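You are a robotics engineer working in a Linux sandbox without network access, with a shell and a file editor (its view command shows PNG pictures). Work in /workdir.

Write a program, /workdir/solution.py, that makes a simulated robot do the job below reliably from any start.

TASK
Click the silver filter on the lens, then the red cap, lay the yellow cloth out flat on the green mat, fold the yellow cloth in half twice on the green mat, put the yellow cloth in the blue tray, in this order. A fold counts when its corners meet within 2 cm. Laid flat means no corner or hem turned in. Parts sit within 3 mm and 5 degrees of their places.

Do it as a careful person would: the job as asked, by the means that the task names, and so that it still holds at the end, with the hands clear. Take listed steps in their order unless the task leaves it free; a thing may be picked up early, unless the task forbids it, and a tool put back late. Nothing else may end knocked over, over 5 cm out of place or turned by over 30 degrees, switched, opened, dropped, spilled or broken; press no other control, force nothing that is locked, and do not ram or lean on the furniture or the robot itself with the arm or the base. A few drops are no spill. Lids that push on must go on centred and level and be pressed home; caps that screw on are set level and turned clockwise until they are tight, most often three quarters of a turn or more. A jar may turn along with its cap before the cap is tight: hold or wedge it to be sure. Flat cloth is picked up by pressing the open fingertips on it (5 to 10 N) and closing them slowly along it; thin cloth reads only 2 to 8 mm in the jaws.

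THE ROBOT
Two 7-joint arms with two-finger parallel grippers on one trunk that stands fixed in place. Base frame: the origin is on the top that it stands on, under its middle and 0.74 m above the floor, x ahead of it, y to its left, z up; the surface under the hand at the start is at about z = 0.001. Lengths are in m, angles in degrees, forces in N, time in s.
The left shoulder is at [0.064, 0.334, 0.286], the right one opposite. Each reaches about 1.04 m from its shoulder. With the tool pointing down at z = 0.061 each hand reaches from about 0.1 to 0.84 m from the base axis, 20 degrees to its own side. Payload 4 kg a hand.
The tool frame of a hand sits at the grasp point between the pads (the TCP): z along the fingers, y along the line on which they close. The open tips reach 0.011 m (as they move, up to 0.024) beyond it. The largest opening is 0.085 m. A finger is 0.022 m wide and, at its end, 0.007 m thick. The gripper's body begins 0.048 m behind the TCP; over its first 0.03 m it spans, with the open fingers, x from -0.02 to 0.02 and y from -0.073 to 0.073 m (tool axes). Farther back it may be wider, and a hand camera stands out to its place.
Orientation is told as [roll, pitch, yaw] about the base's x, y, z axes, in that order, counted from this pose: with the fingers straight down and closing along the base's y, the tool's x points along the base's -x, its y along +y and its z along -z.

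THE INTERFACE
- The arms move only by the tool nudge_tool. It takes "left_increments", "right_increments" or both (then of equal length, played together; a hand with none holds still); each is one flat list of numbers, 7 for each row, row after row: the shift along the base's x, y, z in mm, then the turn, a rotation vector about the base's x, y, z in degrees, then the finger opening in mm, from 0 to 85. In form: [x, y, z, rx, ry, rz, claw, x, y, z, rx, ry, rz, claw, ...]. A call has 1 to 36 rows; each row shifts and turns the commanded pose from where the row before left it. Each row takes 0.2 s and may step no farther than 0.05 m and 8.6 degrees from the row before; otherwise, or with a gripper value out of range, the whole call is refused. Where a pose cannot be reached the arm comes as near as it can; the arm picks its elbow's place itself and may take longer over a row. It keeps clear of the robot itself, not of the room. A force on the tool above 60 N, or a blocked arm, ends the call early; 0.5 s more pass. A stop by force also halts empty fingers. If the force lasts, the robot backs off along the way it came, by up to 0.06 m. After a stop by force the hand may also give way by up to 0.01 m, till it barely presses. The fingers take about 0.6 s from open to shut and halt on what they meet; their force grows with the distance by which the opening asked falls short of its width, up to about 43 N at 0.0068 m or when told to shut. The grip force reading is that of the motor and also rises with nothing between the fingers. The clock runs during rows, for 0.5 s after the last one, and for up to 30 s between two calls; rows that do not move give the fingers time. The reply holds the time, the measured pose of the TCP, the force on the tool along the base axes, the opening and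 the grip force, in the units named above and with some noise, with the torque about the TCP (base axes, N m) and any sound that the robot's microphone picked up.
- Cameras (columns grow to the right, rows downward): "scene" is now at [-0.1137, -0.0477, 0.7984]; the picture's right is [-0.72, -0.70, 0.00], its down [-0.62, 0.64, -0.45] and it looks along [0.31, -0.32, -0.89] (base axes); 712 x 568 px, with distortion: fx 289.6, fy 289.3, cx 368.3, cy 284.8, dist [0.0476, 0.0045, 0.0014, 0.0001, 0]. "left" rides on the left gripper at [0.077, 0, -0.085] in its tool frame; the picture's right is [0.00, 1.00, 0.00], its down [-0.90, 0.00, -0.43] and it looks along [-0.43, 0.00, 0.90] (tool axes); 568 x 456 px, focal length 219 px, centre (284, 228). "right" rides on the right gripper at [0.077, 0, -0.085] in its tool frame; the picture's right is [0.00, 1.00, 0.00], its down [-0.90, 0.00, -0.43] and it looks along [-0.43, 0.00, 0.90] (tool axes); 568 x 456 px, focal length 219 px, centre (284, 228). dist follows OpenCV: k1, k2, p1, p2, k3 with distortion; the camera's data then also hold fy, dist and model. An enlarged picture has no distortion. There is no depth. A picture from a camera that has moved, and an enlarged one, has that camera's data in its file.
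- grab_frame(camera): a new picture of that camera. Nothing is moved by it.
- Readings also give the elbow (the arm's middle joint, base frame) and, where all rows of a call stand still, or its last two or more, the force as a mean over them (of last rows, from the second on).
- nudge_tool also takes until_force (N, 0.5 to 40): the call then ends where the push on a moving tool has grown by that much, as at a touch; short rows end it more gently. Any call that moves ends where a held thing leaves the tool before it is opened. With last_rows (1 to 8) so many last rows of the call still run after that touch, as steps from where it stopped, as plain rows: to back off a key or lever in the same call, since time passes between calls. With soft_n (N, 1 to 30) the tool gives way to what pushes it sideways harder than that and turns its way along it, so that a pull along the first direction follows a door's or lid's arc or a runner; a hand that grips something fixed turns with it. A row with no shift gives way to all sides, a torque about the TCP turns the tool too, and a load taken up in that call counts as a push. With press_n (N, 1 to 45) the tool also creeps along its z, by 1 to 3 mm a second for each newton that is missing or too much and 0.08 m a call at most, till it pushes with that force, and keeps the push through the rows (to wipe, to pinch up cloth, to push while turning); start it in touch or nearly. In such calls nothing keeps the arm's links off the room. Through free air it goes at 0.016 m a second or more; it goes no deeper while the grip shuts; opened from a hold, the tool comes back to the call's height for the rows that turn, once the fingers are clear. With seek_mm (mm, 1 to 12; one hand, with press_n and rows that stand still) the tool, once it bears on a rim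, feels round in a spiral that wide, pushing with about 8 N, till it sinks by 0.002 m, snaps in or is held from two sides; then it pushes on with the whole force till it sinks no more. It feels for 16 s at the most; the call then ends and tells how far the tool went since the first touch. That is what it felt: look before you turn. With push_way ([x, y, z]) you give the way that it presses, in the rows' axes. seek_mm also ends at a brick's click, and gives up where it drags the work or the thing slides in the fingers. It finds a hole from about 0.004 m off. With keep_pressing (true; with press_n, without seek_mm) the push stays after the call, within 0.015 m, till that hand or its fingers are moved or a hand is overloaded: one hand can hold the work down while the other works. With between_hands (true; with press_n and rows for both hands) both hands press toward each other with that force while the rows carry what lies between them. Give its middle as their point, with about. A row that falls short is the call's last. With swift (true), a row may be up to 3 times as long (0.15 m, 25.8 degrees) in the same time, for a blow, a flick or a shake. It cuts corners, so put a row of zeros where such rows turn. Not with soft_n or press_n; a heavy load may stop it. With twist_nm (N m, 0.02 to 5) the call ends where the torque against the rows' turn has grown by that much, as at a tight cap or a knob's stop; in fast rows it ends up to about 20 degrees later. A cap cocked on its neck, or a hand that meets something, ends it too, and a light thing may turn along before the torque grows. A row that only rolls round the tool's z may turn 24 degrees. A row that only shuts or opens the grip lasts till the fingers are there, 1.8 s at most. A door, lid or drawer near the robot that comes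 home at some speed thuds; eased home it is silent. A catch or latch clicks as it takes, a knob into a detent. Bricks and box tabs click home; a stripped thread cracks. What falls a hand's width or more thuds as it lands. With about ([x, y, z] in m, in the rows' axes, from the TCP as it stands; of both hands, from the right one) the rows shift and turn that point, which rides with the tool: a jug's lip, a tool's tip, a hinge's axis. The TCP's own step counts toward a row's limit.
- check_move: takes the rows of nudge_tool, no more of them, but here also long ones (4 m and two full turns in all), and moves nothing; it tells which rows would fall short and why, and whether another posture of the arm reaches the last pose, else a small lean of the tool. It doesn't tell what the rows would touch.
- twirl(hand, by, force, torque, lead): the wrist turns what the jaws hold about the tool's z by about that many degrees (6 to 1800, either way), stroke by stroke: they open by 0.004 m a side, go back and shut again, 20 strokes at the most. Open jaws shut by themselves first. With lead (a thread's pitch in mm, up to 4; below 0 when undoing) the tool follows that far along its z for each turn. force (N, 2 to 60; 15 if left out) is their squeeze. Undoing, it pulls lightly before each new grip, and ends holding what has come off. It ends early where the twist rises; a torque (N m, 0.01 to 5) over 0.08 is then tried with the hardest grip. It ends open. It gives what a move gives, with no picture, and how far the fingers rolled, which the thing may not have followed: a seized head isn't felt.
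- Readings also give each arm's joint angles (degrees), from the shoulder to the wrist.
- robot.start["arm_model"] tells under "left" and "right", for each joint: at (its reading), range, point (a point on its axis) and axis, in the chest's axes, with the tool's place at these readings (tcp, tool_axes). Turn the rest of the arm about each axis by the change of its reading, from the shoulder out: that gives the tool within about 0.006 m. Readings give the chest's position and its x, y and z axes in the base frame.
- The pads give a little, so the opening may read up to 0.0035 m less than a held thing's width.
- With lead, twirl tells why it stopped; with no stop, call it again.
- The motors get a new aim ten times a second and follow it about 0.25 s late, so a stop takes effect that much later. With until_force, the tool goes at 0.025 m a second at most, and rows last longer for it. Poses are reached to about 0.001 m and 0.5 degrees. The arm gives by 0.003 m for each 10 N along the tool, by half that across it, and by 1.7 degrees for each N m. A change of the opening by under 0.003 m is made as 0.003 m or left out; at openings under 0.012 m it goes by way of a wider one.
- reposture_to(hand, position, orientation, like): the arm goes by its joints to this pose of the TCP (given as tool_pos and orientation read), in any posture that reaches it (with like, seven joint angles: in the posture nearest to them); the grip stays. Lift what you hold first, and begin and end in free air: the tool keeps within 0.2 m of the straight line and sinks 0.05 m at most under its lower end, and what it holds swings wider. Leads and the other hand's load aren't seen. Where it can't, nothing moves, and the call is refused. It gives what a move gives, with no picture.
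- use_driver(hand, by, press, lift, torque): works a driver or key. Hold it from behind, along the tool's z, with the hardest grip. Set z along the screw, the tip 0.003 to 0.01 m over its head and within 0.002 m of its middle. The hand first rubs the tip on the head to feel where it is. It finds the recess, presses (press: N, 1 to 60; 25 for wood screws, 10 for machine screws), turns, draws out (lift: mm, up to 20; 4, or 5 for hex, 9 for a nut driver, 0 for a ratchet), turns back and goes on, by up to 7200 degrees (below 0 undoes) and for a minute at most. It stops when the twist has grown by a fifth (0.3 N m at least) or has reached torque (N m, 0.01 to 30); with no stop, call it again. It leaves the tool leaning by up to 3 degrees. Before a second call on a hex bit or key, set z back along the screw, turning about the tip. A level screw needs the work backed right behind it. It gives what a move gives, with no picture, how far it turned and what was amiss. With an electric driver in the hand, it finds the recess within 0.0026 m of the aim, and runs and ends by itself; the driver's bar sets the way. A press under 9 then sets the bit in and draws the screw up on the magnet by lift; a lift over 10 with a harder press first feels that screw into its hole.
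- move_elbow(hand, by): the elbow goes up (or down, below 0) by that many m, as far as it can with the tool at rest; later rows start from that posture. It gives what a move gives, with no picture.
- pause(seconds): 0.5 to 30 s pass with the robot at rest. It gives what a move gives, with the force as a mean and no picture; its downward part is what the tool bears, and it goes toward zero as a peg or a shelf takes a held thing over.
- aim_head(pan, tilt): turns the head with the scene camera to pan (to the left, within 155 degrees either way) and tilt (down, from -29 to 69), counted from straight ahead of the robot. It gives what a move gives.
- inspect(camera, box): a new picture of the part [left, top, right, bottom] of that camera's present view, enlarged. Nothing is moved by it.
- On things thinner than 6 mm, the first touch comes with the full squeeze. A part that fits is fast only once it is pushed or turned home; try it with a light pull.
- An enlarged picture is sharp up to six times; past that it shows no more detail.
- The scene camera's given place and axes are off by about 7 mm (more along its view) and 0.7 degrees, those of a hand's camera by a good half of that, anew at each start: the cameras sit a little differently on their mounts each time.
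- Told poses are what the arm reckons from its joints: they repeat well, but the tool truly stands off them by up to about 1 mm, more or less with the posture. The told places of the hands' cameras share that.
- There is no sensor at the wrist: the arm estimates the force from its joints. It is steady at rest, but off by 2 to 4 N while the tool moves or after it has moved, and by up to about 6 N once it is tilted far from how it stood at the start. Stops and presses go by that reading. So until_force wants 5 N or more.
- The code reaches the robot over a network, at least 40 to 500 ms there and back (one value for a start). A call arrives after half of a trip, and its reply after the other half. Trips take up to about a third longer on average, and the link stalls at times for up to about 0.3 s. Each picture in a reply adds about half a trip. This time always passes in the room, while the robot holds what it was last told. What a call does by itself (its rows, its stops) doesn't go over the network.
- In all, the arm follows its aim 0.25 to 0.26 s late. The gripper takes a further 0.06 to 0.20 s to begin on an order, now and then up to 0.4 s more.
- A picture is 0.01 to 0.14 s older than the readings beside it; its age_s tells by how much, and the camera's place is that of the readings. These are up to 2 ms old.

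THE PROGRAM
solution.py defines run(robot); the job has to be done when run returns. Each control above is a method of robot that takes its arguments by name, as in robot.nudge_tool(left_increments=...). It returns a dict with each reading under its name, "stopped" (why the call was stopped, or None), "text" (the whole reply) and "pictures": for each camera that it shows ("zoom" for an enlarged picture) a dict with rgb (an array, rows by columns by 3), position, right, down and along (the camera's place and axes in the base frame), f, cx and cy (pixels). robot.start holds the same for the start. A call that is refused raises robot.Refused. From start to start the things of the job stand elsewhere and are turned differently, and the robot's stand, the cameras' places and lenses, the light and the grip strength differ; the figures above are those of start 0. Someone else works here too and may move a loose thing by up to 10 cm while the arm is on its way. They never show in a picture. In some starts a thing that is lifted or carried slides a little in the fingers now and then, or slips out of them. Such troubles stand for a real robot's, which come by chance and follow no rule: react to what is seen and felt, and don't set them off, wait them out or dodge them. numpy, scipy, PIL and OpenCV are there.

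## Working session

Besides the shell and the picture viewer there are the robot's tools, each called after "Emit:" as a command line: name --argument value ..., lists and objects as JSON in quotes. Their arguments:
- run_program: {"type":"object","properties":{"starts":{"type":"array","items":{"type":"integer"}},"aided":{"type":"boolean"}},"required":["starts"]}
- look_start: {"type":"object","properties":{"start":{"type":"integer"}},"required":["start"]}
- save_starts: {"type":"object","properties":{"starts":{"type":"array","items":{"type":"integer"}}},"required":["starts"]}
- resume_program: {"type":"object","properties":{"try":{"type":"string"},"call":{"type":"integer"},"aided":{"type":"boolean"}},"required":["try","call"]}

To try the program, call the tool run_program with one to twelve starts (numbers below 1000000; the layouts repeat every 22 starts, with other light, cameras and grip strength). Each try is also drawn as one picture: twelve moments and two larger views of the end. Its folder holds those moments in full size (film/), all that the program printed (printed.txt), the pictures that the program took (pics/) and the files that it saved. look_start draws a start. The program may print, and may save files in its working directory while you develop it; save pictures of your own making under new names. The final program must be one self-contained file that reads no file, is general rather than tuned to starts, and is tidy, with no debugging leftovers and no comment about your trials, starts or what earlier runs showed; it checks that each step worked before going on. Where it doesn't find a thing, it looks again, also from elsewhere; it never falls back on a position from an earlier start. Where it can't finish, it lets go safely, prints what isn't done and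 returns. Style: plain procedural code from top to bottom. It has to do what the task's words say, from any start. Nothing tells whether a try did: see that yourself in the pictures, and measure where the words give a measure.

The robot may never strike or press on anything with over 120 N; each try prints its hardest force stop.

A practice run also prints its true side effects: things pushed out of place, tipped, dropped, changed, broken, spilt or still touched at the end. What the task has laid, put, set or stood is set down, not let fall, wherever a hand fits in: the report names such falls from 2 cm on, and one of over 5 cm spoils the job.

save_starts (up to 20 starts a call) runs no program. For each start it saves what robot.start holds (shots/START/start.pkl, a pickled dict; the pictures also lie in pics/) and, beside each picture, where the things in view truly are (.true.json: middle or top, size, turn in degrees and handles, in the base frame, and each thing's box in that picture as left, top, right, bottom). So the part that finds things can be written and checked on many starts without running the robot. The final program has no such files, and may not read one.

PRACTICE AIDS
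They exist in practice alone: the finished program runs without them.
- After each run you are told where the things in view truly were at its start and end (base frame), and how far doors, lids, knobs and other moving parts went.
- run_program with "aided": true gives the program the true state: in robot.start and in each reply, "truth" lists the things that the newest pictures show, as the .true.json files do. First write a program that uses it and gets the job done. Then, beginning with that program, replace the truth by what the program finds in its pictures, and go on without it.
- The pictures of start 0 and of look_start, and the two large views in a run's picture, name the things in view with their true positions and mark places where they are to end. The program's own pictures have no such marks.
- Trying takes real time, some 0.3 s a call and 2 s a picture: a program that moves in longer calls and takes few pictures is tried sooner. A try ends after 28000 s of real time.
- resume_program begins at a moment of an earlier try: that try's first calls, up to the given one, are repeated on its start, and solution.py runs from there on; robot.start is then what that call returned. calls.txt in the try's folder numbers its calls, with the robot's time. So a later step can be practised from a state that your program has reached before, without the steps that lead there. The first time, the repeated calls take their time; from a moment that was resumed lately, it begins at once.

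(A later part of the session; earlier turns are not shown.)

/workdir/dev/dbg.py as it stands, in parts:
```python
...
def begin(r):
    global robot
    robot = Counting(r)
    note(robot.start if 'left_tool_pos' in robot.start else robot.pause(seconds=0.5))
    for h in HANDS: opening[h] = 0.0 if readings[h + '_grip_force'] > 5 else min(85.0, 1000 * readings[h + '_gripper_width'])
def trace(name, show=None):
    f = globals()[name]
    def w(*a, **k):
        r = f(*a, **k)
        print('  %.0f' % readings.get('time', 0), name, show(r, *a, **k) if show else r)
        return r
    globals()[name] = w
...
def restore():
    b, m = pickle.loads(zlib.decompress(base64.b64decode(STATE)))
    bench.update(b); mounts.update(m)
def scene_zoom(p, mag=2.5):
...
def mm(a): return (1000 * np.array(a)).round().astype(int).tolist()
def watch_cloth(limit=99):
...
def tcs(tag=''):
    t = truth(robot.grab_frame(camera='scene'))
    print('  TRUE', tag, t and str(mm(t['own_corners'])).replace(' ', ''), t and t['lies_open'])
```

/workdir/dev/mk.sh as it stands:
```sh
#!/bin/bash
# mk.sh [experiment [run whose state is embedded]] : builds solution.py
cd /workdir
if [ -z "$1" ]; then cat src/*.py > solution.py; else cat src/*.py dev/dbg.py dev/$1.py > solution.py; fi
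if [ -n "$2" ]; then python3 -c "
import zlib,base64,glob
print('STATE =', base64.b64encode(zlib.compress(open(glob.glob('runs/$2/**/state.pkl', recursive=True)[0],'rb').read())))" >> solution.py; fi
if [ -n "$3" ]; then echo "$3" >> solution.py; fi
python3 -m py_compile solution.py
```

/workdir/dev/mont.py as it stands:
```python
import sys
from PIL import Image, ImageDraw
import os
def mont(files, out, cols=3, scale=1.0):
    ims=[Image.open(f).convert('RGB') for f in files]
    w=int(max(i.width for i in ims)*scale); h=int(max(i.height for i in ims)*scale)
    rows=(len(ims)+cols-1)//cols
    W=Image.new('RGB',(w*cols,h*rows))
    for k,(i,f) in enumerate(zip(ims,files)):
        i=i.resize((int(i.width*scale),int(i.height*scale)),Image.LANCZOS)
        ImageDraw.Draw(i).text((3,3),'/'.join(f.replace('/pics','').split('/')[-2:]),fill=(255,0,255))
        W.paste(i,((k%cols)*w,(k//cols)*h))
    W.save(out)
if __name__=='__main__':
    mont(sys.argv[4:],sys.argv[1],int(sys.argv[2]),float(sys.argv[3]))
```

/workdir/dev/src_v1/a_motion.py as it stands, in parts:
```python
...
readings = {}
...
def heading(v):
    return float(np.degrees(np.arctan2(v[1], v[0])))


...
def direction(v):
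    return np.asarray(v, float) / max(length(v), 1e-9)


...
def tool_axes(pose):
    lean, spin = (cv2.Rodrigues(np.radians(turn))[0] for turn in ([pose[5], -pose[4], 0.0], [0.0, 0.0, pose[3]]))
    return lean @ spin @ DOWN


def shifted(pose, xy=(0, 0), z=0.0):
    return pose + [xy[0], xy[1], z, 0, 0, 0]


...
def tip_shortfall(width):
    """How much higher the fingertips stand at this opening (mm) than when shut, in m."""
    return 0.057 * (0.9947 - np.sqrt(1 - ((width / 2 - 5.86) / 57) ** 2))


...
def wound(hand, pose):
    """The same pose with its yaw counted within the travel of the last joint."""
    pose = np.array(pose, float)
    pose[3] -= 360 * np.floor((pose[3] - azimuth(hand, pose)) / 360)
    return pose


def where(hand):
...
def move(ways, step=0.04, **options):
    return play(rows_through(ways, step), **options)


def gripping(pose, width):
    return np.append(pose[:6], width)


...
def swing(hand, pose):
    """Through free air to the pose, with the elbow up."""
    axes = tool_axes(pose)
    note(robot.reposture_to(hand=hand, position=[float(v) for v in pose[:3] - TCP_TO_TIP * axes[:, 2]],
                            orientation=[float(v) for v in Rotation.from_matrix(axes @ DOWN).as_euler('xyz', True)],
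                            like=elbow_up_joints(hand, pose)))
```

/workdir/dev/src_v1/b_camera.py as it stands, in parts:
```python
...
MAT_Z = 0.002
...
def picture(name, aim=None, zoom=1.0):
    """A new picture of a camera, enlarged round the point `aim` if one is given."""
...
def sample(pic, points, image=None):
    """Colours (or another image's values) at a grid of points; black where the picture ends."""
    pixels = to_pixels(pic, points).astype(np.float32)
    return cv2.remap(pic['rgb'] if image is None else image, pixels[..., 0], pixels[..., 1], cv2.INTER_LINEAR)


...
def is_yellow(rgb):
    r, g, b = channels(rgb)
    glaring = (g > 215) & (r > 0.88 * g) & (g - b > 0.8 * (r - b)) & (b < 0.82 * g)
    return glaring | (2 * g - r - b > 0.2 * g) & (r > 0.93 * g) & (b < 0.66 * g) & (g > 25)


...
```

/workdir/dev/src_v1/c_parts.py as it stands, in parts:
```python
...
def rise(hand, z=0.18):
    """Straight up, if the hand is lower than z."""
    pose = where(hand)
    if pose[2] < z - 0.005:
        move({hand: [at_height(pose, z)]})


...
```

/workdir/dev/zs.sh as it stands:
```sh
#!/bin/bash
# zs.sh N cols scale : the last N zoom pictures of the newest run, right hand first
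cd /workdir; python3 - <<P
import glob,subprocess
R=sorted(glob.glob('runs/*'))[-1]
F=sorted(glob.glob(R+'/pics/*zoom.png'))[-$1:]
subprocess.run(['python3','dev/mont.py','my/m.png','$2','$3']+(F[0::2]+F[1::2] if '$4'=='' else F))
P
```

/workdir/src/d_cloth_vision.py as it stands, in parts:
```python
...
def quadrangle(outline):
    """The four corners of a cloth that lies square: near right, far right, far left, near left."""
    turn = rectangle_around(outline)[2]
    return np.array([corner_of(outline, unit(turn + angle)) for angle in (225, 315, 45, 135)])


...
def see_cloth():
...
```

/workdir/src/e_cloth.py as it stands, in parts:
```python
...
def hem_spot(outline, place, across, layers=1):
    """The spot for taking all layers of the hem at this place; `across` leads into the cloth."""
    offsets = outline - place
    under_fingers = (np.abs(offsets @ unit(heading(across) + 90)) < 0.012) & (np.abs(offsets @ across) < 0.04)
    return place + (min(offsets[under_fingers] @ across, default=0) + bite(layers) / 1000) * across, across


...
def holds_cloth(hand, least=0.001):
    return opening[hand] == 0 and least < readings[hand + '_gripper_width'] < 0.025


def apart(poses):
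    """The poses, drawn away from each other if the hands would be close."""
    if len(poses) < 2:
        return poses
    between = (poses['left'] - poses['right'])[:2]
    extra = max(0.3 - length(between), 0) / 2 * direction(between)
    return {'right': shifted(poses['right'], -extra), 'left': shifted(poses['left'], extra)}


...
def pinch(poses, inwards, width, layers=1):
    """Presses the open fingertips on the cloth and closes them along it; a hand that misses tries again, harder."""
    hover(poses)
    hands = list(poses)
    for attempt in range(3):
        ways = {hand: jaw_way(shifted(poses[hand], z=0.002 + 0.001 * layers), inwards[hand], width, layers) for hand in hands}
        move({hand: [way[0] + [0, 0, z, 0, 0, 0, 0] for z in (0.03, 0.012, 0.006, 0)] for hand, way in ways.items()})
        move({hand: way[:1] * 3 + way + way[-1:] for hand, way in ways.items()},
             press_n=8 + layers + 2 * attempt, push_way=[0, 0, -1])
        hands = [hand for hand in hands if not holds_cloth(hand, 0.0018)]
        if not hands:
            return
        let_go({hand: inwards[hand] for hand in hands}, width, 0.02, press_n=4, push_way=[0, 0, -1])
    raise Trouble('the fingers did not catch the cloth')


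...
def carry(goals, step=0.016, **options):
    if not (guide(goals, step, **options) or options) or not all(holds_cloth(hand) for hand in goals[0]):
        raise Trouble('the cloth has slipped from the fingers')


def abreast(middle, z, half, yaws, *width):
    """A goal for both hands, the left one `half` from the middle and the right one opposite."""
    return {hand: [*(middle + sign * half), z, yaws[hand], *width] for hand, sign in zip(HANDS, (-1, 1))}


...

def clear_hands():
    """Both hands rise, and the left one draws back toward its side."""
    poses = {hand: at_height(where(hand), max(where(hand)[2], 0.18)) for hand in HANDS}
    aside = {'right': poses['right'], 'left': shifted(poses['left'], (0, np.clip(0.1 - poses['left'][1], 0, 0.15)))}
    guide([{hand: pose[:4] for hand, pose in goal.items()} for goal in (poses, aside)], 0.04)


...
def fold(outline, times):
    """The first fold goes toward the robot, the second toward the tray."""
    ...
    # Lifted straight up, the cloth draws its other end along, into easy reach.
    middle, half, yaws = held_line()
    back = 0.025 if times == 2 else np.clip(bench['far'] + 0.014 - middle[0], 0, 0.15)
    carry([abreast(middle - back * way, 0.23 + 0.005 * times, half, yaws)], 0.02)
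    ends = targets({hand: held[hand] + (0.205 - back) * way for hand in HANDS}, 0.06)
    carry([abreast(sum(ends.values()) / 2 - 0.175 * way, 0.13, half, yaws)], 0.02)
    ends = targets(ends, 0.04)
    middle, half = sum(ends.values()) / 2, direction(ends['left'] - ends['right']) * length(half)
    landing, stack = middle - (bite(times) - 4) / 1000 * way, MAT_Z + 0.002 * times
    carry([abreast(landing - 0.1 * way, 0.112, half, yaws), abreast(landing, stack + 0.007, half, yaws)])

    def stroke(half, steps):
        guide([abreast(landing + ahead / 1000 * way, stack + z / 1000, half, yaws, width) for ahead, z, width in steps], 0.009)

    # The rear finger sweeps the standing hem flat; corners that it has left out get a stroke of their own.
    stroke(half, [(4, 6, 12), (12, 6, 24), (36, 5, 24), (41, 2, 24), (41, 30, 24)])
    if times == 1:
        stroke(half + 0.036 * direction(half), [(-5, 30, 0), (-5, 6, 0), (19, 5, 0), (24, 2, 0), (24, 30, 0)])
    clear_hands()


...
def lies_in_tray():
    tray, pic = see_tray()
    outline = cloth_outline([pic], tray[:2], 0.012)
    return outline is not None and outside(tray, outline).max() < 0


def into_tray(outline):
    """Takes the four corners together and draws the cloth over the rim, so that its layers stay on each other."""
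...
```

View /workdir/my/m.png

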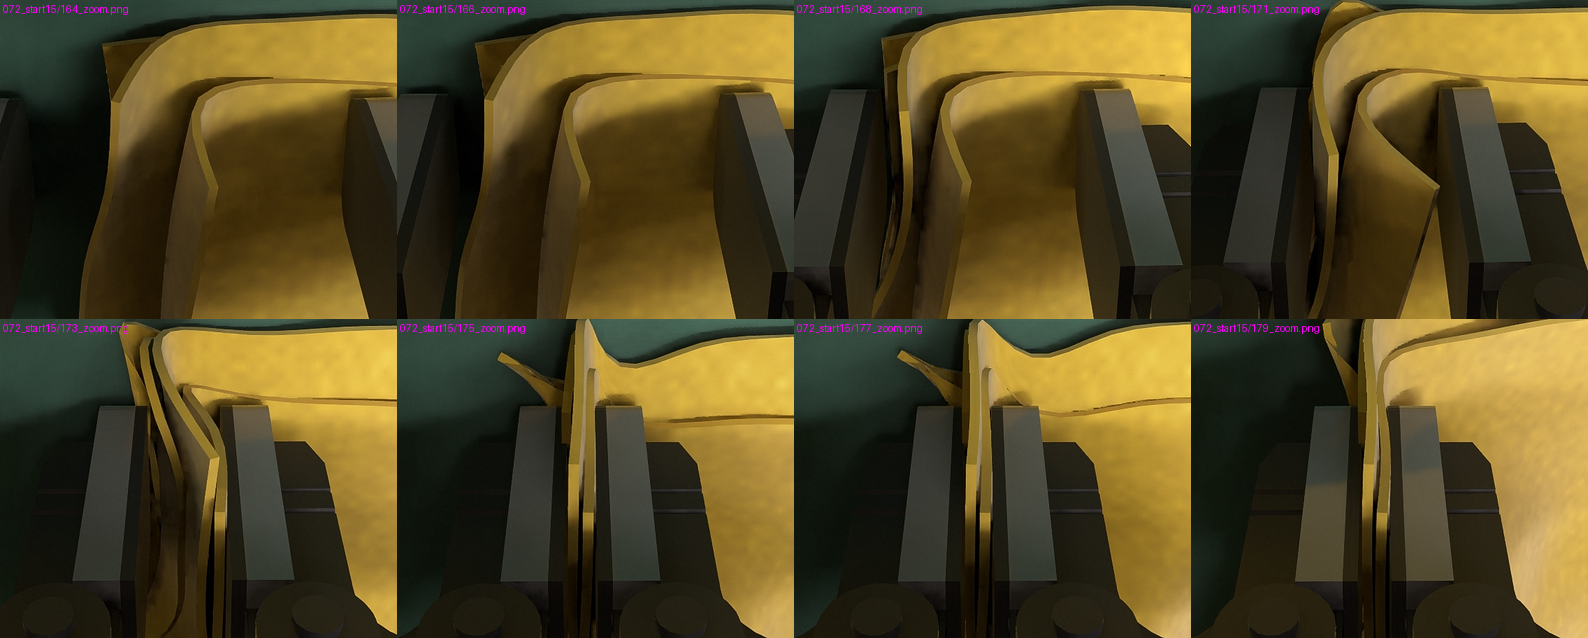

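```bash
cd /workdir && python3 - <<'E'
p='src/e_cloth.py'; s=open(p).read()
s=s.replace('''def apart(poses):''','''def layer_left_behind(hand, inward):
    """Whether cloth still lies flat on the mat outside the outer finger."""
    pose = where(hand)
    beyond = -tool_axes(pose)[:2, 0]
    points = np.array([[[*(pose[:2] - out * inward + side * beyond), MAT_Z] for out in np.linspace(0.016, 0.021, 6)]
                       for side in np.linspace(0.002, 0.008, 6)])
    return is_yellow(sample(picture(hand, pose[:3], 3), points)).mean() > 0.6


def apart(poses):''')
s=s.replace('''        hands = [hand for hand in hands if not holds_cloth(hand, 0.0018)]
''','''        hands = [hand for hand in hands if not holds_cloth(hand, 0.0018) or layers > 1 and layer_left_behind(hand, inwards[hand])]
''')
s=s.replace('''    stroke(half, [(4, 6, 12), (12, 6, 24), (36, 5, 24), (41, 2, 24), (41, 30, 24)])
    if times == 1:
        stroke(half + 0.036 * direction(half), [(-5, 30, 0), (-5, 6, 0), (19, 5, 0), (24, 2, 0), (24, 30, 0)])
''','''    stroke(half, [(4, 6, 12), (12, 6, 24), (36, 5, 24), (41, 1, 24), (41, 30, 24)])
    stroke(half + (inset - 0.01) * direction(half), [(-5, 30, 0), (-5, 6, 0), (17, 4, 0), (23, -1, 0), (23, 30, 0)])
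''')
open(p,'w').write(s)
E
cat >> dev/dbg.py <<'E'
_llb = layer_left_behind
def layer_left_behind(hand, inward):
    r = _llb(hand, inward)
    if r: print('LEFT', hand, end=' ')
    return r
E
cat > dev/q16.py <<'E'
def run(r):
    begin(r); restore(); watch_cloth(99)
    for t in FOLDS:
        O = see_cloth()
        if t < 3: fold(O, t)
        else: into_tray(O); print(lies_in_tray()); tcs('end')
E
dev/mk.sh q16 071_start15 "FOLDS=(2,3)"
```

```text
(no output)
```

Emit:
resume_program --try "runs/071_start15" --call 100 --aided true

```text
start 15: the program crashed; ended at 450 s after 47 calls; force stops 0; side effects: none; picture: runs/073_start15/film.png
truly, at the start (base frame, m): zoom lens middle [0.247, -0.045, 0.034], turned 142.0 degrees; silver filter middle [0.051, 0.086, 0.011], turned 100.0 degrees; red cap middle [0.146, 0.046, 0.007], turned -160.0 degrees; yellow cloth middle [0.268, -0.36, 0.012], its own corners [[0.114, -0.404, 0.015], [0.227, -0.571, 0.003], [0.367, -0.287, 0.003], [0.376, -0.183, 0.011]], 43% lying open; green mat top [0.228, -0.33, 0.002], turned 90.0 degrees; lens tray top [0.156, -0.736, 0.004], turned -89.0 degrees; white stock carton middle [0.558, -0.5, 0.038], turned -84.0 degrees; white stock carton middle [0.57, -0.578, 0.038], turned -93.0 degrees; white stock carton middle [0.563, -0.14, 0.03], turned -86.0 degrees; white stock carton middle [0.558, -0.656, 0.038], turned -88.0 degrees; dust blower middle [0.568, -0.27, 0.063], turned 90.0 degrees; dusting brush middle [0.548, -0.381, 0.004], turned -65.0 degrees; white stock carton middle [0.57, -0.734, 0.038], turned -99.0 degrees
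truly, at the end (base frame, m): zoom lens middle [0.247, -0.045, 0.034], turned 142.0 degrees; silver filter middle [0.051, 0.086, 0.011], turned 100.0 degrees; red cap middle [0.146, 0.046, 0.007], turned -160.0 degrees; yellow cloth middle [0.167, -0.688, 0.01], its own corners [[0.12, -0.507, 0.003], [0.144, -0.541, 0.003], [0.066, -0.841, 0.005], [0.061, -0.83, 0.026]], 48% lying open; green mat top [0.228, -0.33, 0.002], turned 90.0 degrees; lens tray top [0.155, -0.745, 0.004], turned -87.0 degrees; wiring chart middle [0.517, 0.415, 0.133], turned -90.0 degrees; blue tray middle [0.155, -0.745, 0.014], turned -87.0 degrees; blue patch plug middle [0.138, 0.195, 0.008], turned -25.0 degrees; green patch plug middle [0.103, 0.22, 0.008], turned -25.0 degrees; white stock carton middle [0.558, -0.656, 0.038], turned -88.0 degrees; white stock carton middle [0.57, -0.578, 0.038], turned -93.0 degrees; white stock carton middle [0.558, -0.5, 0.038], turned -84.0 degrees; yellow patch plug middle [0.068, 0.175, 0.008], turned -25.0 degrees
  325 see_cloth #6 (a0.523,[172,361,177,350],(0.51,[[306,-519,3],[311,-514,14],[290,-168,14],[295,-166,3]]))
    fold [(311,-196,362,0,0),(447,-183,182,6,0)] [36, 36]
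  410 see_cloth #32 (a0.272,[176,174,188,173],(0.27,[[291,-351,3],[293,-349,5],[294,-366,5],[302,-349,22]]))
    into_tray [(309,-329,185,0,0)] [60]
Traceback (most recent call last):
  File "solution.py", line 1346, in run
    else: into_tray(O); print(lies_in_tray()); tcs('end')
                              ~~~~~~~~~~~~^^
  File "solution.py", line 1159, in lies_in_tray
    tray, pic = see_tray()
                ~~~~~~~~^^
  File "solution.py", line 824, in see_tray
    bench['tray'] = find_tray() if tray is None else tray
                    ~~~~~~~~~^^
  File "solution.py", line 809, in find_tray
    tray = tray_in(bench['pics'], mat[:2], 0.75)
                   ~~~~~^^^^^^^^
KeyError: 'pics'
```

```bash
cd /workdir && ls runs/073_start15/pics/*zoom.png | tail -8; python3 dev/mont.py my/m.png 3 0.9 $(ls runs/073_start15/pics/*zoom.png | tail -7 | sed -n '1p;2p;7p')
```

```text
runs/073_start15/pics/142_zoom.png
runs/073_start15/pics/143_zoom.png
runs/073_start15/pics/145_zoom.png
runs/073_start15/pics/146_zoom.png
runs/073_start15/pics/148_zoom.png
runs/073_start15/pics/149_zoom.png
runs/073_start15/pics/171_zoom.png
```

View /workdir/my/m.png

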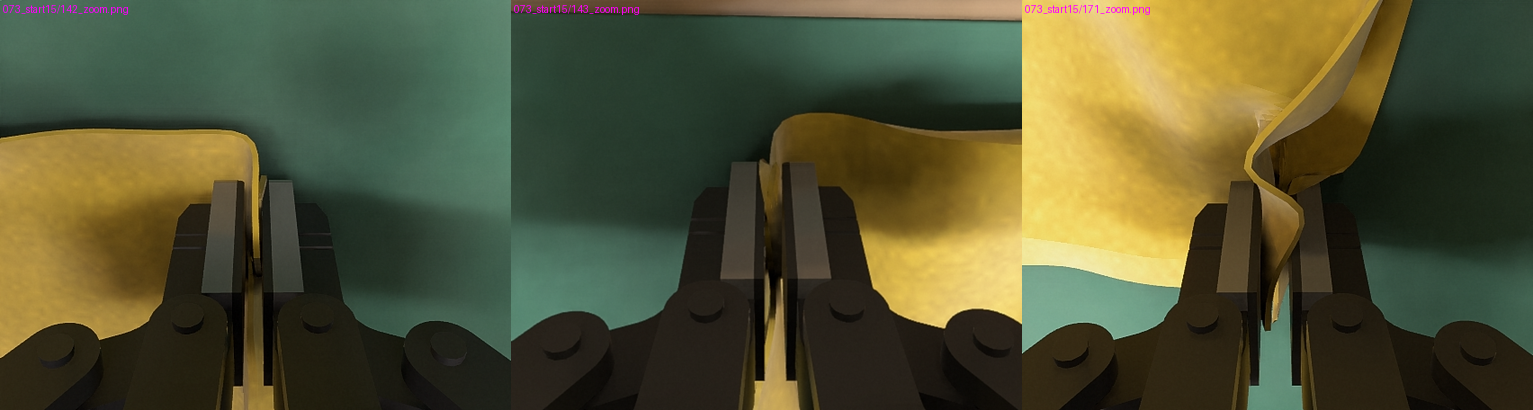

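```bash
cd /workdir && cat > dev/q17.py <<'E'
def run(r):
    global guide
    begin(r); restore(); watch_cloth(99); trace('see_corner', lambda r, h, *a: (h, mm(r)))
    _g = guide
    def guide(goals, step=0.016, **o):
        if step != 0.009:
            out = _g(goals, step, **o); return out
        for g in [None] + goals:
            if g: _g([g], step)
            picture('right', where('right')[:3] + [0, -0.005, 0.004], 4)
            print(mm(where('right')[:3]), end=''); tcs()
    fold(see_cloth(), TIMES); see_cloth()
E
dev/mk.sh q17 071_start15 "TIMES=2"
```

```text
(no output)
```

Emit:
resume_program --try "runs/071_start15" --call 100 --aided true

```text
start 15: the program ran to its end; ended at 426 s after 64 calls; force stops 0; side effects: none; picture: runs/074_start15/film.png
truly, at the start (base frame, m): zoom lens middle [0.247, -0.045, 0.034], turned 142.0 degrees; silver filter middle [0.051, 0.086, 0.011], turned 100.0 degrees; red cap middle [0.146, 0.046, 0.007], turned -160.0 degrees; yellow cloth middle [0.268, -0.36, 0.012], its own corners [[0.114, -0.404, 0.015], [0.227, -0.571, 0.003], [0.367, -0.287, 0.003], [0.376, -0.183, 0.011]], 43% lying open; green mat top [0.228, -0.33, 0.002], turned 90.0 degrees; lens tray top [0.156, -0.736, 0.004], turned -89.0 degrees; white stock carton middle [0.558, -0.5, 0.038], turned -84.0 degrees; white stock carton middle [0.57, -0.578, 0.038], turned -93.0 degrees; white stock carton middle [0.563, -0.14, 0.03], turned -86.0 degrees; white stock carton middle [0.558, -0.656, 0.038], turned -88.0 degrees; dust blower middle [0.568, -0.27, 0.063], turned 90.0 degrees; dusting brush middle [0.548, -0.381, 0.004], turned -65.0 degrees; white stock carton middle [0.57, -0.734, 0.038], turned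 -99.0 degrees
truly, at the end (base frame, m): zoom lens middle [0.247, -0.045, 0.034], turned 142.0 degrees; silver filter middle [0.051, 0.086, 0.011], turned 100.0 degrees; red cap middle [0.146, 0.046, 0.007], turned -160.0 degrees; yellow cloth middle [0.377, -0.268, 0.007], its own corners [[0.29, -0.351, 0.003], [0.292, -0.347, 0.006], [0.29, -0.352, 0.016], [0.296, -0.348, 0.021]], 26% lying open; green mat top [0.228, -0.33, 0.002], turned 90.0 degrees; lens tray top [0.156, -0.736, 0.004], turned -89.0 degrees; wiring chart middle [0.517, 0.415, 0.133], turned -90.0 degrees; white stock carton middle [0.558, -0.5, 0.038], turned -84.0 degrees; dusting brush middle [0.548, -0.381, 0.004], turned -65.0 degrees; blue patch plug middle [0.138, 0.195, 0.008], turned -25.0 degrees; dust blower middle [0.568, -0.27, 0.063], turned 90.0 degrees; green patch plug middle [0.103, 0.22, 0.008], turned -25.0 degrees; white stock carton middle [0.57, -0.578, 0.038], turned -93.0 degrees; yellow patch plug middle [0.068, 0.175, 0.008], turned -25.0 degrees
  324 see_cloth #6 (a0.523,[173,361,176,350],(0.51,[[306,-519,3],[311,-514,14],[290,-168,14],[295,-166,3]]))
    fold [(313,-196,362,0,0),(448,-182,182,6,0)]    ! 348.6 ['left hand out of reach, approached as far as the arm can: row 4 (row 4: the arm would meet the other arm; sh
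[60, 32]
  358 see_corner ('right', [291, -344])
  358 see_corner ('left', [464, -338])
  362 see_corner ('right', [290, -343])
  362 see_corner ('left', [464, -341])
[309, -312, 13]  TRUE  [[291,-346,4],[293,-342,12],[286,-309,16],[294,-310,12]] 0.26
[307, -318, 12]  TRUE  [[291,-346,4],[294,-342,12],[290,-312,17],[298,-312,11]] 0.26
[309, -325, 12]  TRUE  [[291,-346,3],[293,-342,8],[290,-335,22],[298,-327,24]] 0.26
[308, -349, 11]  TRUE  [[290,-346,3],[292,-343,6],[289,-346,15],[296,-345,17]] 0.27
[309, -352, 9]  TRUE  [[290,-348,3],[292,-345,4],[290,-348,14],[297,-349,15]] 0.27
[309, -355, 34]  TRUE  [[290,-349,3],[292,-345,6],[289,-349,16],[296,-344,21]] 0.27
[309, -355, 34]  TRUE  [[290,-349,3],[292,-345,6],[289,-349,16],[296,-344,21]] 0.27
[298, -308, 37]  TRUE  [[290,-349,3],[292,-345,6],[289,-349,16],[296,-344,21]] 0.27
[298, -308, 12]  TRUE  [[290,-349,3],[292,-345,6],[289,-349,16],[295,-344,21]] 0.27
[298, -330, 10]  TRUE  [[290,-349,3],[292,-345,6],[289,-349,16],[296,-344,21]] 0.27
[299, -335, 7]  TRUE  [[290,-351,3],[292,-348,4],[290,-352,14],[295,-350,17]] 0.27
[299, -337, 35]  TRUE  [[290,-351,3],[292,-347,6],[290,-352,16],[296,-348,21]] 0.26
  424 see_cloth #64 (a0.264,[177,176,182,164],(0.26,[[290,-351,3],[292,-347,6],[290,-352,16],[296,-348,21]]))
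```

```bash
cd /workdir && dev/zs.sh 12 4 0.7 x
```

```text
(no output)
```

View /workdir/my/m.png

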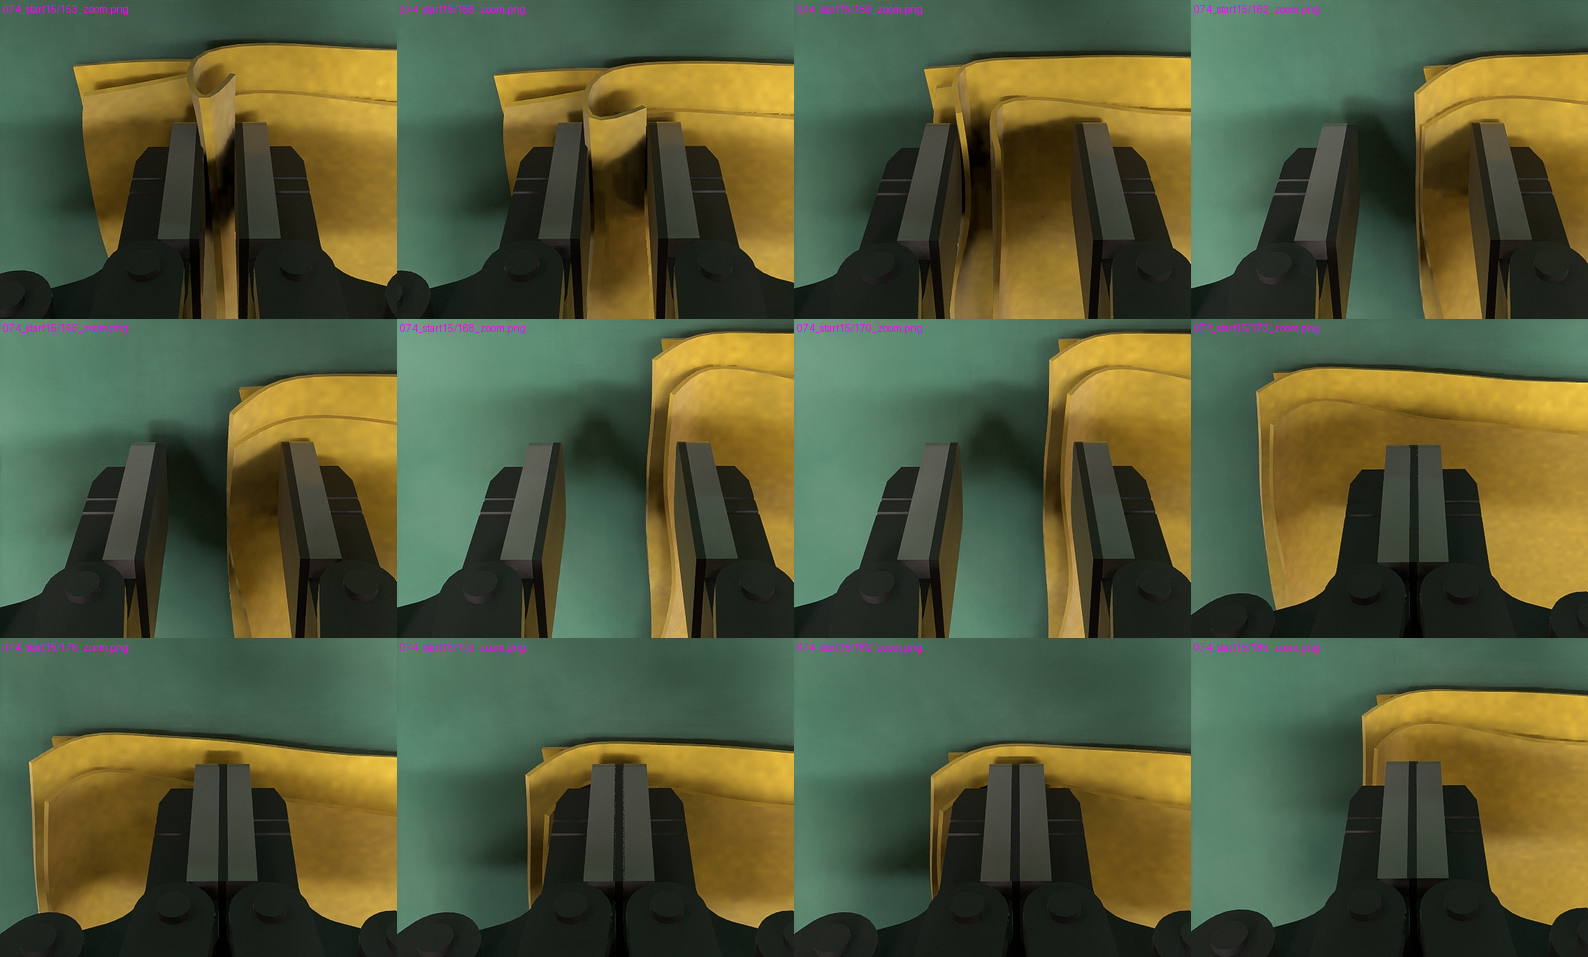

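```bash
cd /workdir && python3 - <<'E'
p='src/e_cloth.py'; s=open(p).read()
a=s.index("    landing, stack = middle"); b=s.index("    clear_hands()\n\n\n# ---------------------------------------------------------------- into the tray")
s=s[:a]+'''    flap, stack = 15 + 13 * times, MAT_Z + 0.002 * times

    def stroke(half, steps):
        return [abreast(middle + ahead / 1000 * way, stack + z / 1000, half, yaws, *width) for ahead, z, *width in steps]

    carry(stroke(half, [(-flap - 100, 107), (-flap, 7)]))
    # The rear finger sweeps the standing hem flat; the corners then get a stroke of their own.
    guide(stroke(half, [(4 - flap, 6, 12), (12 - flap, 6, 24), (10, 5, 24), (15, 1, 24), (15, 30, 24)]), 0.009)
    half += (inset - 0.012) * direction(half)
    guide(stroke(half, [(-33, 30, 0), (-33, 7, 0), (-9, 5, 0), (-4, -1, 0), (-4, 30, 0)]), 0.009)
'''+s[b:]
open(p,'w').write(s)
p='dev/q17.py'; s=open(p).read()
s=s.replace("for g in [None] + goals:","for g in goals:")
open(p,'w').write(s)
E
dev/mk.sh q17 071_start15 "TIMES=2"
```

```text
(no output)
```

Emit:
resume_program --try "runs/071_start15" --call 100 --aided true

```text
start 15: the program ran to its end; ended at 425 s after 60 calls; force stops 0; side effects: none; picture: runs/075_start15/film.png
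truly, at the start (base frame, m): zoom lens middle [0.247, -0.045, 0.034], turned 142.0 degrees; silver filter middle [0.051, 0.086, 0.011], turned 100.0 degrees; red cap middle [0.146, 0.046, 0.007], turned -160.0 degrees; yellow cloth middle [0.268, -0.36, 0.012], its own corners [[0.114, -0.404, 0.015], [0.227, -0.571, 0.003], [0.367, -0.287, 0.003], [0.376, -0.183, 0.011]], 43% lying open; green mat top [0.228, -0.33, 0.002], turned 90.0 degrees; lens tray top [0.156, -0.736, 0.004], turned -89.0 degrees; white stock carton middle [0.558, -0.5, 0.038], turned -84.0 degrees; white stock carton middle [0.57, -0.578, 0.038], turned -93.0 degrees; white stock carton middle [0.563, -0.14, 0.03], turned -86.0 degrees; white stock carton middle [0.558, -0.656, 0.038], turned -88.0 degrees; dust blower middle [0.568, -0.27, 0.063], turned 90.0 degrees; dusting brush middle [0.548, -0.381, 0.004], turned -65.0 degrees; white stock carton middle [0.57, -0.734, 0.038], turned -99.0 degrees
truly, at the end (base frame, m): zoom lens middle [0.247, -0.045, 0.034], turned 142.0 degrees; silver filter middle [0.051, 0.086, 0.011], turned 100.0 degrees; red cap middle [0.146, 0.046, 0.007], turned -160.0 degrees; yellow cloth middle [0.377, -0.269, 0.007], its own corners [[0.288, -0.354, 0.003], [0.29, -0.35, 0.007], [0.284, -0.345, 0.014], [0.29, -0.342, 0.018]], 27% lying open; green mat top [0.228, -0.33, 0.002], turned 90.0 degrees; lens tray top [0.156, -0.736, 0.004], turned -89.0 degrees; wiring chart middle [0.517, 0.415, 0.133], turned -90.0 degrees; white stock carton middle [0.558, -0.5, 0.038], turned -84.0 degrees; blue patch plug middle [0.138, 0.195, 0.008], turned -25.0 degrees; dusting brush middle [0.548, -0.381, 0.004], turned -65.0 degrees; dust blower middle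 [0.568, -0.27, 0.063], turned 90.0 degrees; green patch plug middle [0.103, 0.22, 0.008], turned -25.0 degrees; white stock carton middle [0.57, -0.578, 0.038], turned -93.0 degrees; yellow patch plug middle [0.068, 0.175, 0.008], turned -25.0 degrees
  325 see_cloth #6 (a0.523,[173,361,176,350],(0.51,[[306,-519,3],[311,-514,14],[290,-168,14],[295,-166,3]]))
    fold [(312,-196,362,0,0),(447,-183,182,6,0)] [60, 88]
  358 see_corner ('right', [289, -343])
  358 see_corner ('left', [463, -339])
  362 see_corner ('right', [289, -343])
  362 see_corner ('left', [463, -341])
[307, -306, 12]  TRUE  [[288,-346,4],[292,-341,13],[286,-300,16],[293,-300,11]] 0.27
[307, -314, 12]  TRUE  [[288,-346,4],[291,-342,10],[285,-323,22],[292,-318,23]] 0.27
[309, -352, 11]  TRUE  [[287,-348,3],[289,-345,5],[284,-342,9],[291,-341,9]] 0.27
[309, -357, 9]  TRUE  [[287,-350,3],[289,-347,4],[284,-343,5],[292,-346,7]] 0.26
[308, -359, 34]  TRUE  [[287,-350,3],[289,-347,8],[284,-342,13],[290,-339,18]] 0.26
[300, -310, 36]  TRUE  [[287,-350,3],[289,-347,8],[284,-342,13],[290,-339,18]] 0.26
[299, -310, 13]  TRUE  [[287,-350,3],[289,-347,8],[284,-342,13],[290,-339,18]] 0.26
[300, -334, 11]  TRUE  [[287,-350,3],[289,-347,7],[284,-343,11],[290,-343,12]] 0.26
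[301, -339, 7]  TRUE  [[288,-354,3],[290,-351,4],[285,-347,6],[291,-348,7]] 0.26
[300, -340, 34]  TRUE  [[288,-354,3],[290,-350,7],[284,-345,14],[290,-342,18]] 0.27
  423 see_cloth #60 (a0.262,[174,170,178,169],(0.27,[[288,-354,3],[290,-350,7],[284,-345,14],[290,-342,18]]))
```

```bash
cd /workdir && dev/zs.sh 10 5 0.6 x
```

```text
(no output)
```

View /workdir/my/m.png

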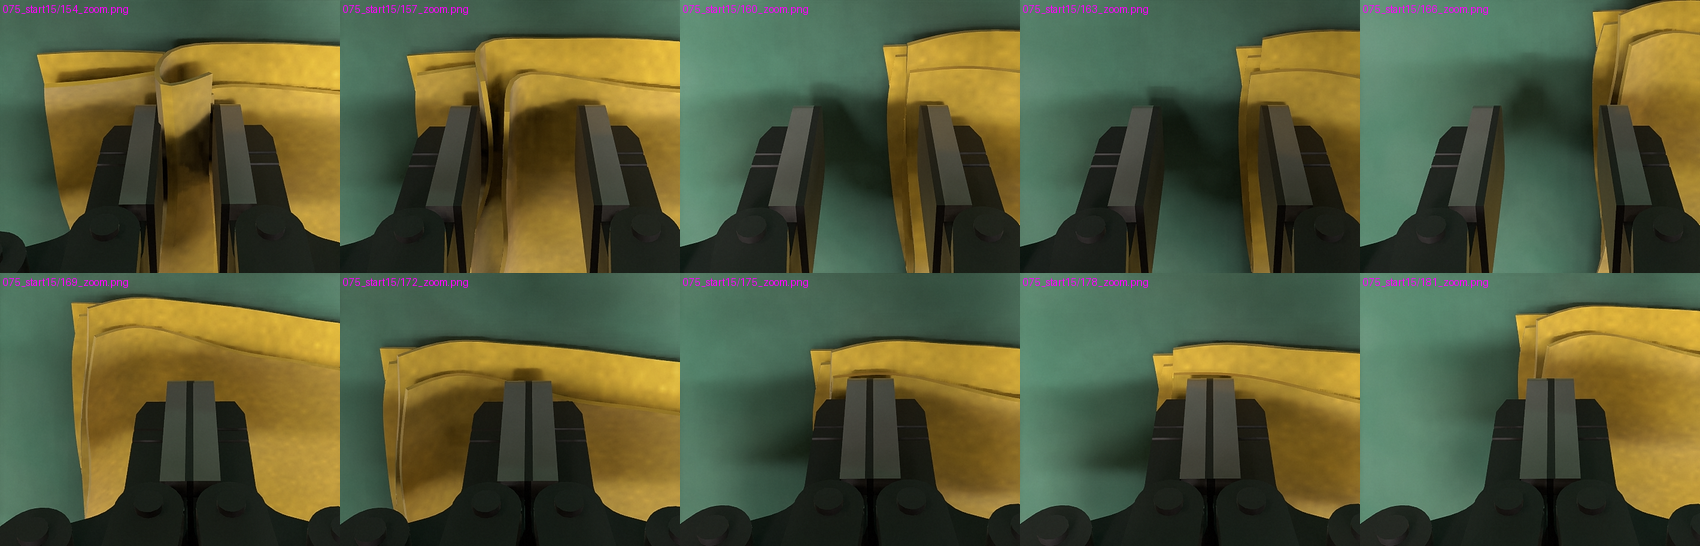

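```bash
cd /workdir && python3 - <<'E'
p='src/e_cloth.py'; s=open(p).read()
a=s.index("    flap, stack = 15"); b=s.index("    clear_hands()\n\n\n# ---------------------------------------------------------------- into the tray")
s=s[:a]+'''    landing, hem, stack = -24 - 4 * times, 6 * times, MAT_Z + 0.002 * times

    def stroke(half, steps):
        return [abreast(middle + ahead / 1000 * way, stack + z / 1000, half, yaws, *width) for ahead, z, *width in steps]

    carry(stroke(half, [(landing - 100, 107), (landing, 7)]))
    # The rear finger sweeps the standing hem flat; corners that it has left out get a stroke of their own.
    guide(stroke(half, [(landing + 4, 6, 12), (landing + 12, 6, 24), (hem + 6, 5, 24), (hem + 11, 1, 24), (hem + 11, 30, 24)]), 0.009)
    if times == 1:
        guide(stroke(half + 0.036 * direction(half), [(-33, 30, 0), (-33, 6, 0), (-8, 5, 0), (-3, 1, 0), (-3, 30, 0)]), 0.009)
'''+s[b:]
open(p,'w').write(s)
E
sed -i "s/    bench.update(b); mounts.update(m)/    bench.update(b, pics=[]); mounts.update(m)/" dev/dbg.py
dev/mk.sh q16 071_start15 "FOLDS=(2,3)"
```

```text
(no output)
```

Emit:
resume_program --try "runs/071_start15" --call 100 --aided true

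```text
start 15: the program ran to its end; ended at 444 s after 47 calls; force stops 0; side effects: none; picture: runs/076_start15/film.png
truly, at the start (base frame, m): zoom lens middle [0.247, -0.045, 0.034], turned 142.0 degrees; silver filter middle [0.051, 0.086, 0.011], turned 100.0 degrees; red cap middle [0.146, 0.046, 0.007], turned -160.0 degrees; yellow cloth middle [0.268, -0.36, 0.012], its own corners [[0.114, -0.404, 0.015], [0.227, -0.571, 0.003], [0.367, -0.287, 0.003], [0.376, -0.183, 0.011]], 43% lying open; green mat top [0.228, -0.33, 0.002], turned 90.0 degrees; lens tray top [0.156, -0.736, 0.004], turned -89.0 degrees; white stock carton middle [0.558, -0.5, 0.038], turned -84.0 degrees; white stock carton middle [0.57, -0.578, 0.038], turned -93.0 degrees; white stock carton middle [0.563, -0.14, 0.03], turned -86.0 degrees; white stock carton middle [0.558, -0.656, 0.038], turned -88.0 degrees; dust blower middle [0.568, -0.27, 0.063], turned 90.0 degrees; dusting brush middle [0.548, -0.381, 0.004], turned -65.0 degrees; white stock carton middle [0.57, -0.734, 0.038], turned -99.0 degrees
truly, at the end (base frame, m): zoom lens middle [0.247, -0.045, 0.034], turned 142.0 degrees; silver filter middle [0.051, 0.086, 0.011], turned 100.0 degrees; red cap middle [0.146, 0.046, 0.007], turned -160.0 degrees; yellow cloth middle [0.152, -0.735, 0.018], its own corners [[0.233, -0.593, 0.033], [0.067, -0.836, 0.005], [0.066, -0.851, 0.01], [0.068, -0.843, 0.018]], 29% lying open; green mat top [0.228, -0.33, 0.002], turned 90.0 degrees; lens tray top [0.155, -0.746, 0.004], turned -87.0 degrees; wiring chart middle [0.517, 0.415, 0.133], turned -90.0 degrees; blue tray middle [0.155, -0.746, 0.014], turned -87.0 degrees; blue patch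 plug middle [0.138, 0.195, 0.008], turned -25.0 degrees; green patch plug middle [0.103, 0.22, 0.008], turned -25.0 degrees; white stock carton middle [0.558, -0.656, 0.038], turned -88.0 degrees; white stock carton middle [0.57, -0.578, 0.038], turned -93.0 degrees; white stock carton middle [0.558, -0.5, 0.038], turned -84.0 degrees; yellow patch plug middle [0.068, 0.175, 0.008], turned -25.0 degrees
  325 see_cloth #6 (a0.523,[173,361,176,350],(0.51,[[306,-519,3],[311,-514,14],[290,-168,14],[295,-166,3]]))
    fold [(312,-196,362,0,0),(448,-183,182,6,0)] [60, 32]
  404 see_cloth #31 (a0.263,[179,169,182,163],(0.27,[[291,-354,3],[293,-352,6],[286,-355,13],[295,-351,18]]))
    into_tray [(307,-320,175,-3,0)] [36]
False
  TRUE end [[233,-593,33],[67,-836,5],[66,-851,10],[68,-843,18]] 0.29
```

```bash
cd /workdir && ls runs/076_start15/film runs/076_start15/pics | tail -32 | tr '\n' ' '; python3 dev/mont.py my/m.png 2 1.2 $(ls runs/076_start15/pics/*zoom.png | tail -1) $(ls runs/076_start15/pics/*right.png | tail -1); tail -12 runs/076_start15/calls.txt
```

```text
140_scene.json 140_scene.png 143_zoom.json 143_zoom.png 144_zoom.json 144_zoom.png 146_zoom.json 146_zoom.png 147_zoom.json 147_zoom.png 149_zoom.json 149_zoom.png 150_zoom.json 150_zoom.png 155_scene.json 155_scene.png 160_right.json 160_right.png 162_right.json 162_right.png 163_scene.json 163_scene.png 165_right.json 165_right.png 168_scene.json 168_scene.png 171_zoom.json 171_zoom.png 179_right.json 179_right.png 180_scene.json 180_scene.png 136 414.6 s grab_frame
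137 416.5 s nudge_tool
138 419.4 s nudge_tool
139 419.7 s inspect
140 427.9 s nudge_tool
141 430.9 s nudge_tool
142 432.2 s nudge_tool
143 433.6 s nudge_tool
144 434.9 s nudge_tool
145 442.6 s reposture_to
146 442.9 s grab_frame
147 443.8 s grab_frame
```

View /workdir/my/m.png

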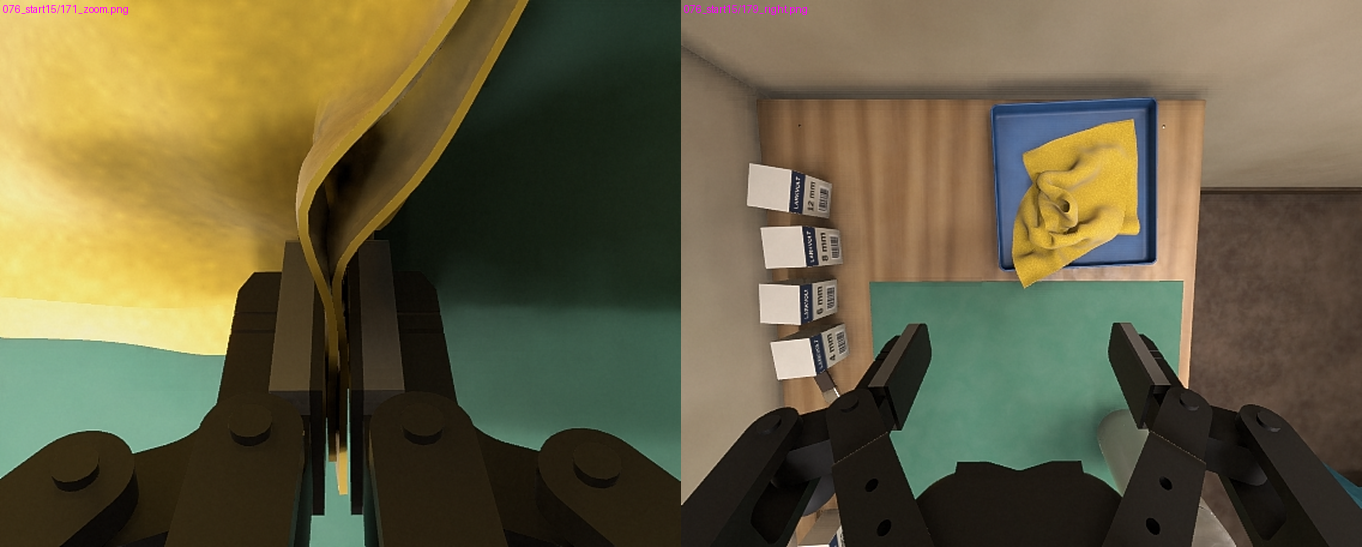

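```bash
cd /workdir && cat > dev/q18.py <<'E'
def grasp(h, O, inset, bite, gap, t0, t1, force):
    corner, beside, behind = quadrangle(O)[[1, 2, 0]]
    inward, along = direction(behind - corner), direction(beside - corner)
    edge = hem_spot(O, corner + inset * along, inward, 4)[0] - 0.038 * inward
    w0 = bite + gap
    yaw = heading(inward) - 90
    def at(w, z=0.0):
        tilt = t0 + (t1 - t0) * (w0 - max(w, 12)) / (w0 - 12)
        return gripping(wound(h, [*(edge + (bite - w / 2) / 1000 * inward), 0.007 + z - tip_shortfall(w), yaw, *(tilt * inward)]), w)
    rise(h); swing(h, at(w0, 0.15)[:6])
    move({h: [at(w0, z) for z in (0.03, 0.012, 0.006, 0)]})
    P = dict(press_n=force, push_way=[0, 0, -1])
    move({h: [at(w0)] * 5}, **P)
    def shot(tag):
        picture(h, where(h)[:3] + [0, 0, 0.008], 5); print(tag, readings[h + '_gripper_width'], where(h)[2].round(4), end=' | ')
    z0 = where(h)[2] - at(w0)[2]
    shot('down')
    for w in [*np.linspace(w0, 12, 5)[1:], 0]:
        move({h: [at(w, z0)]}, **P); shot(round(w))
    for dz in (0.006, 0.025):
        move({h: [shifted(where(h), z=dz)]}, 0.012); shot('up')
    tcs()
def run(r):
    begin(r); restore()
    O = see_cloth()
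    grasp('right', O, *ARGS)
E
dev/mk.sh q18 076_start15 "ARGS=(0.028,38,8,1.8,5,10)"
```

```text
(no output)
```

Emit:
resume_program --try "runs/076_start15" --call 131 --aided true

```text
start 15: the program ran to its end; ended at 433 s after 24 calls; force stops 0; side effects: lens cloth is still touched; picture: runs/077_start15/film.png
truly, at the start (base frame, m): zoom lens middle [0.247, -0.045, 0.034], turned 142.0 degrees; silver filter middle [0.051, 0.086, 0.011], turned 100.0 degrees; red cap middle [0.146, 0.046, 0.007], turned -160.0 degrees; yellow cloth middle [0.268, -0.36, 0.012], its own corners [[0.114, -0.404, 0.015], [0.227, -0.571, 0.003], [0.367, -0.287, 0.003], [0.376, -0.183, 0.011]], 43% lying open; green mat top [0.228, -0.33, 0.002], turned 90.0 degrees; lens tray top [0.156, -0.736, 0.004], turned -89.0 degrees; white stock carton middle [0.558, -0.5, 0.038], turned -84.0 degrees; white stock carton middle [0.57, -0.578, 0.038], turned -93.0 degrees; white stock carton middle [0.563, -0.14, 0.03], turned -86.0 degrees; white stock carton middle [0.558, -0.656, 0.038], turned -88.0 degrees; dust blower middle [0.568, -0.27, 0.063], turned 90.0 degrees; dusting brush middle [0.548, -0.381, 0.004], turned -65.0 degrees; white stock carton middle [0.57, -0.734, 0.038], turned -99.0 degrees
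truly, at the end (base frame, m): zoom lens middle [0.247, -0.045, 0.034], turned 142.0 degrees; silver filter middle [0.051, 0.086, 0.011], turned 100.0 degrees; red cap middle [0.146, 0.046, 0.007], turned -160.0 degrees; yellow cloth middle [0.375, -0.275, 0.009], its own corners [[0.279, -0.347, 0.003], [0.282, -0.344, 0.006], [0.275, -0.347, 0.013], [0.284, -0.343, 0.018]], 26% lying open; green mat top [0.228, -0.33, 0.002], turned 90.0 degrees; lens tray top [0.156, -0.736, 0.004], turned -89.0 degrees; dusting brush middle [0.548, -0.381, 0.004], turned -65.0 degrees; dust blower middle [0.568, -0.27, 0.063], turned 90.0 degrees; white stock carton middle [0.558, -0.5, 0.038], turned -84.0 degrees; white stock carton middle [0.563, -0.14, 0.03], turned -86.0 degrees; white stock carton middle [0.57, -0.578, 0.038], turned -93.0 degrees; wiring chart middle [0.517, 0.415, 0.133], turned -90.0 degrees; blue patch plug middle [0.138, 0.195, 0.008], turned -25.0 degrees; green patch plug middle [0.103, 0.22, 0.008], turned -25.0 degrees; yellow patch plug middle [0.068, 0.175, 0.008], turned -25.0 degrees
down 0.0472 0.0018 | 38 0.0377 0.0033 | 29 0.0295 0.0041 | 20 0.0204 0.005 | 12 0.0127 0.0053 | 0 0.0097 0.0054 | up 0.0088 0.006 | up 0.0084 0.0293 |   TRUE  [[279,-347,3],[282,-344,6],[275,-347,13],[284,-343,18]] 0.26
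```

```bash
cd /workdir && dev/zs.sh 8 4 0.7 x
```

```text
(no output)
```

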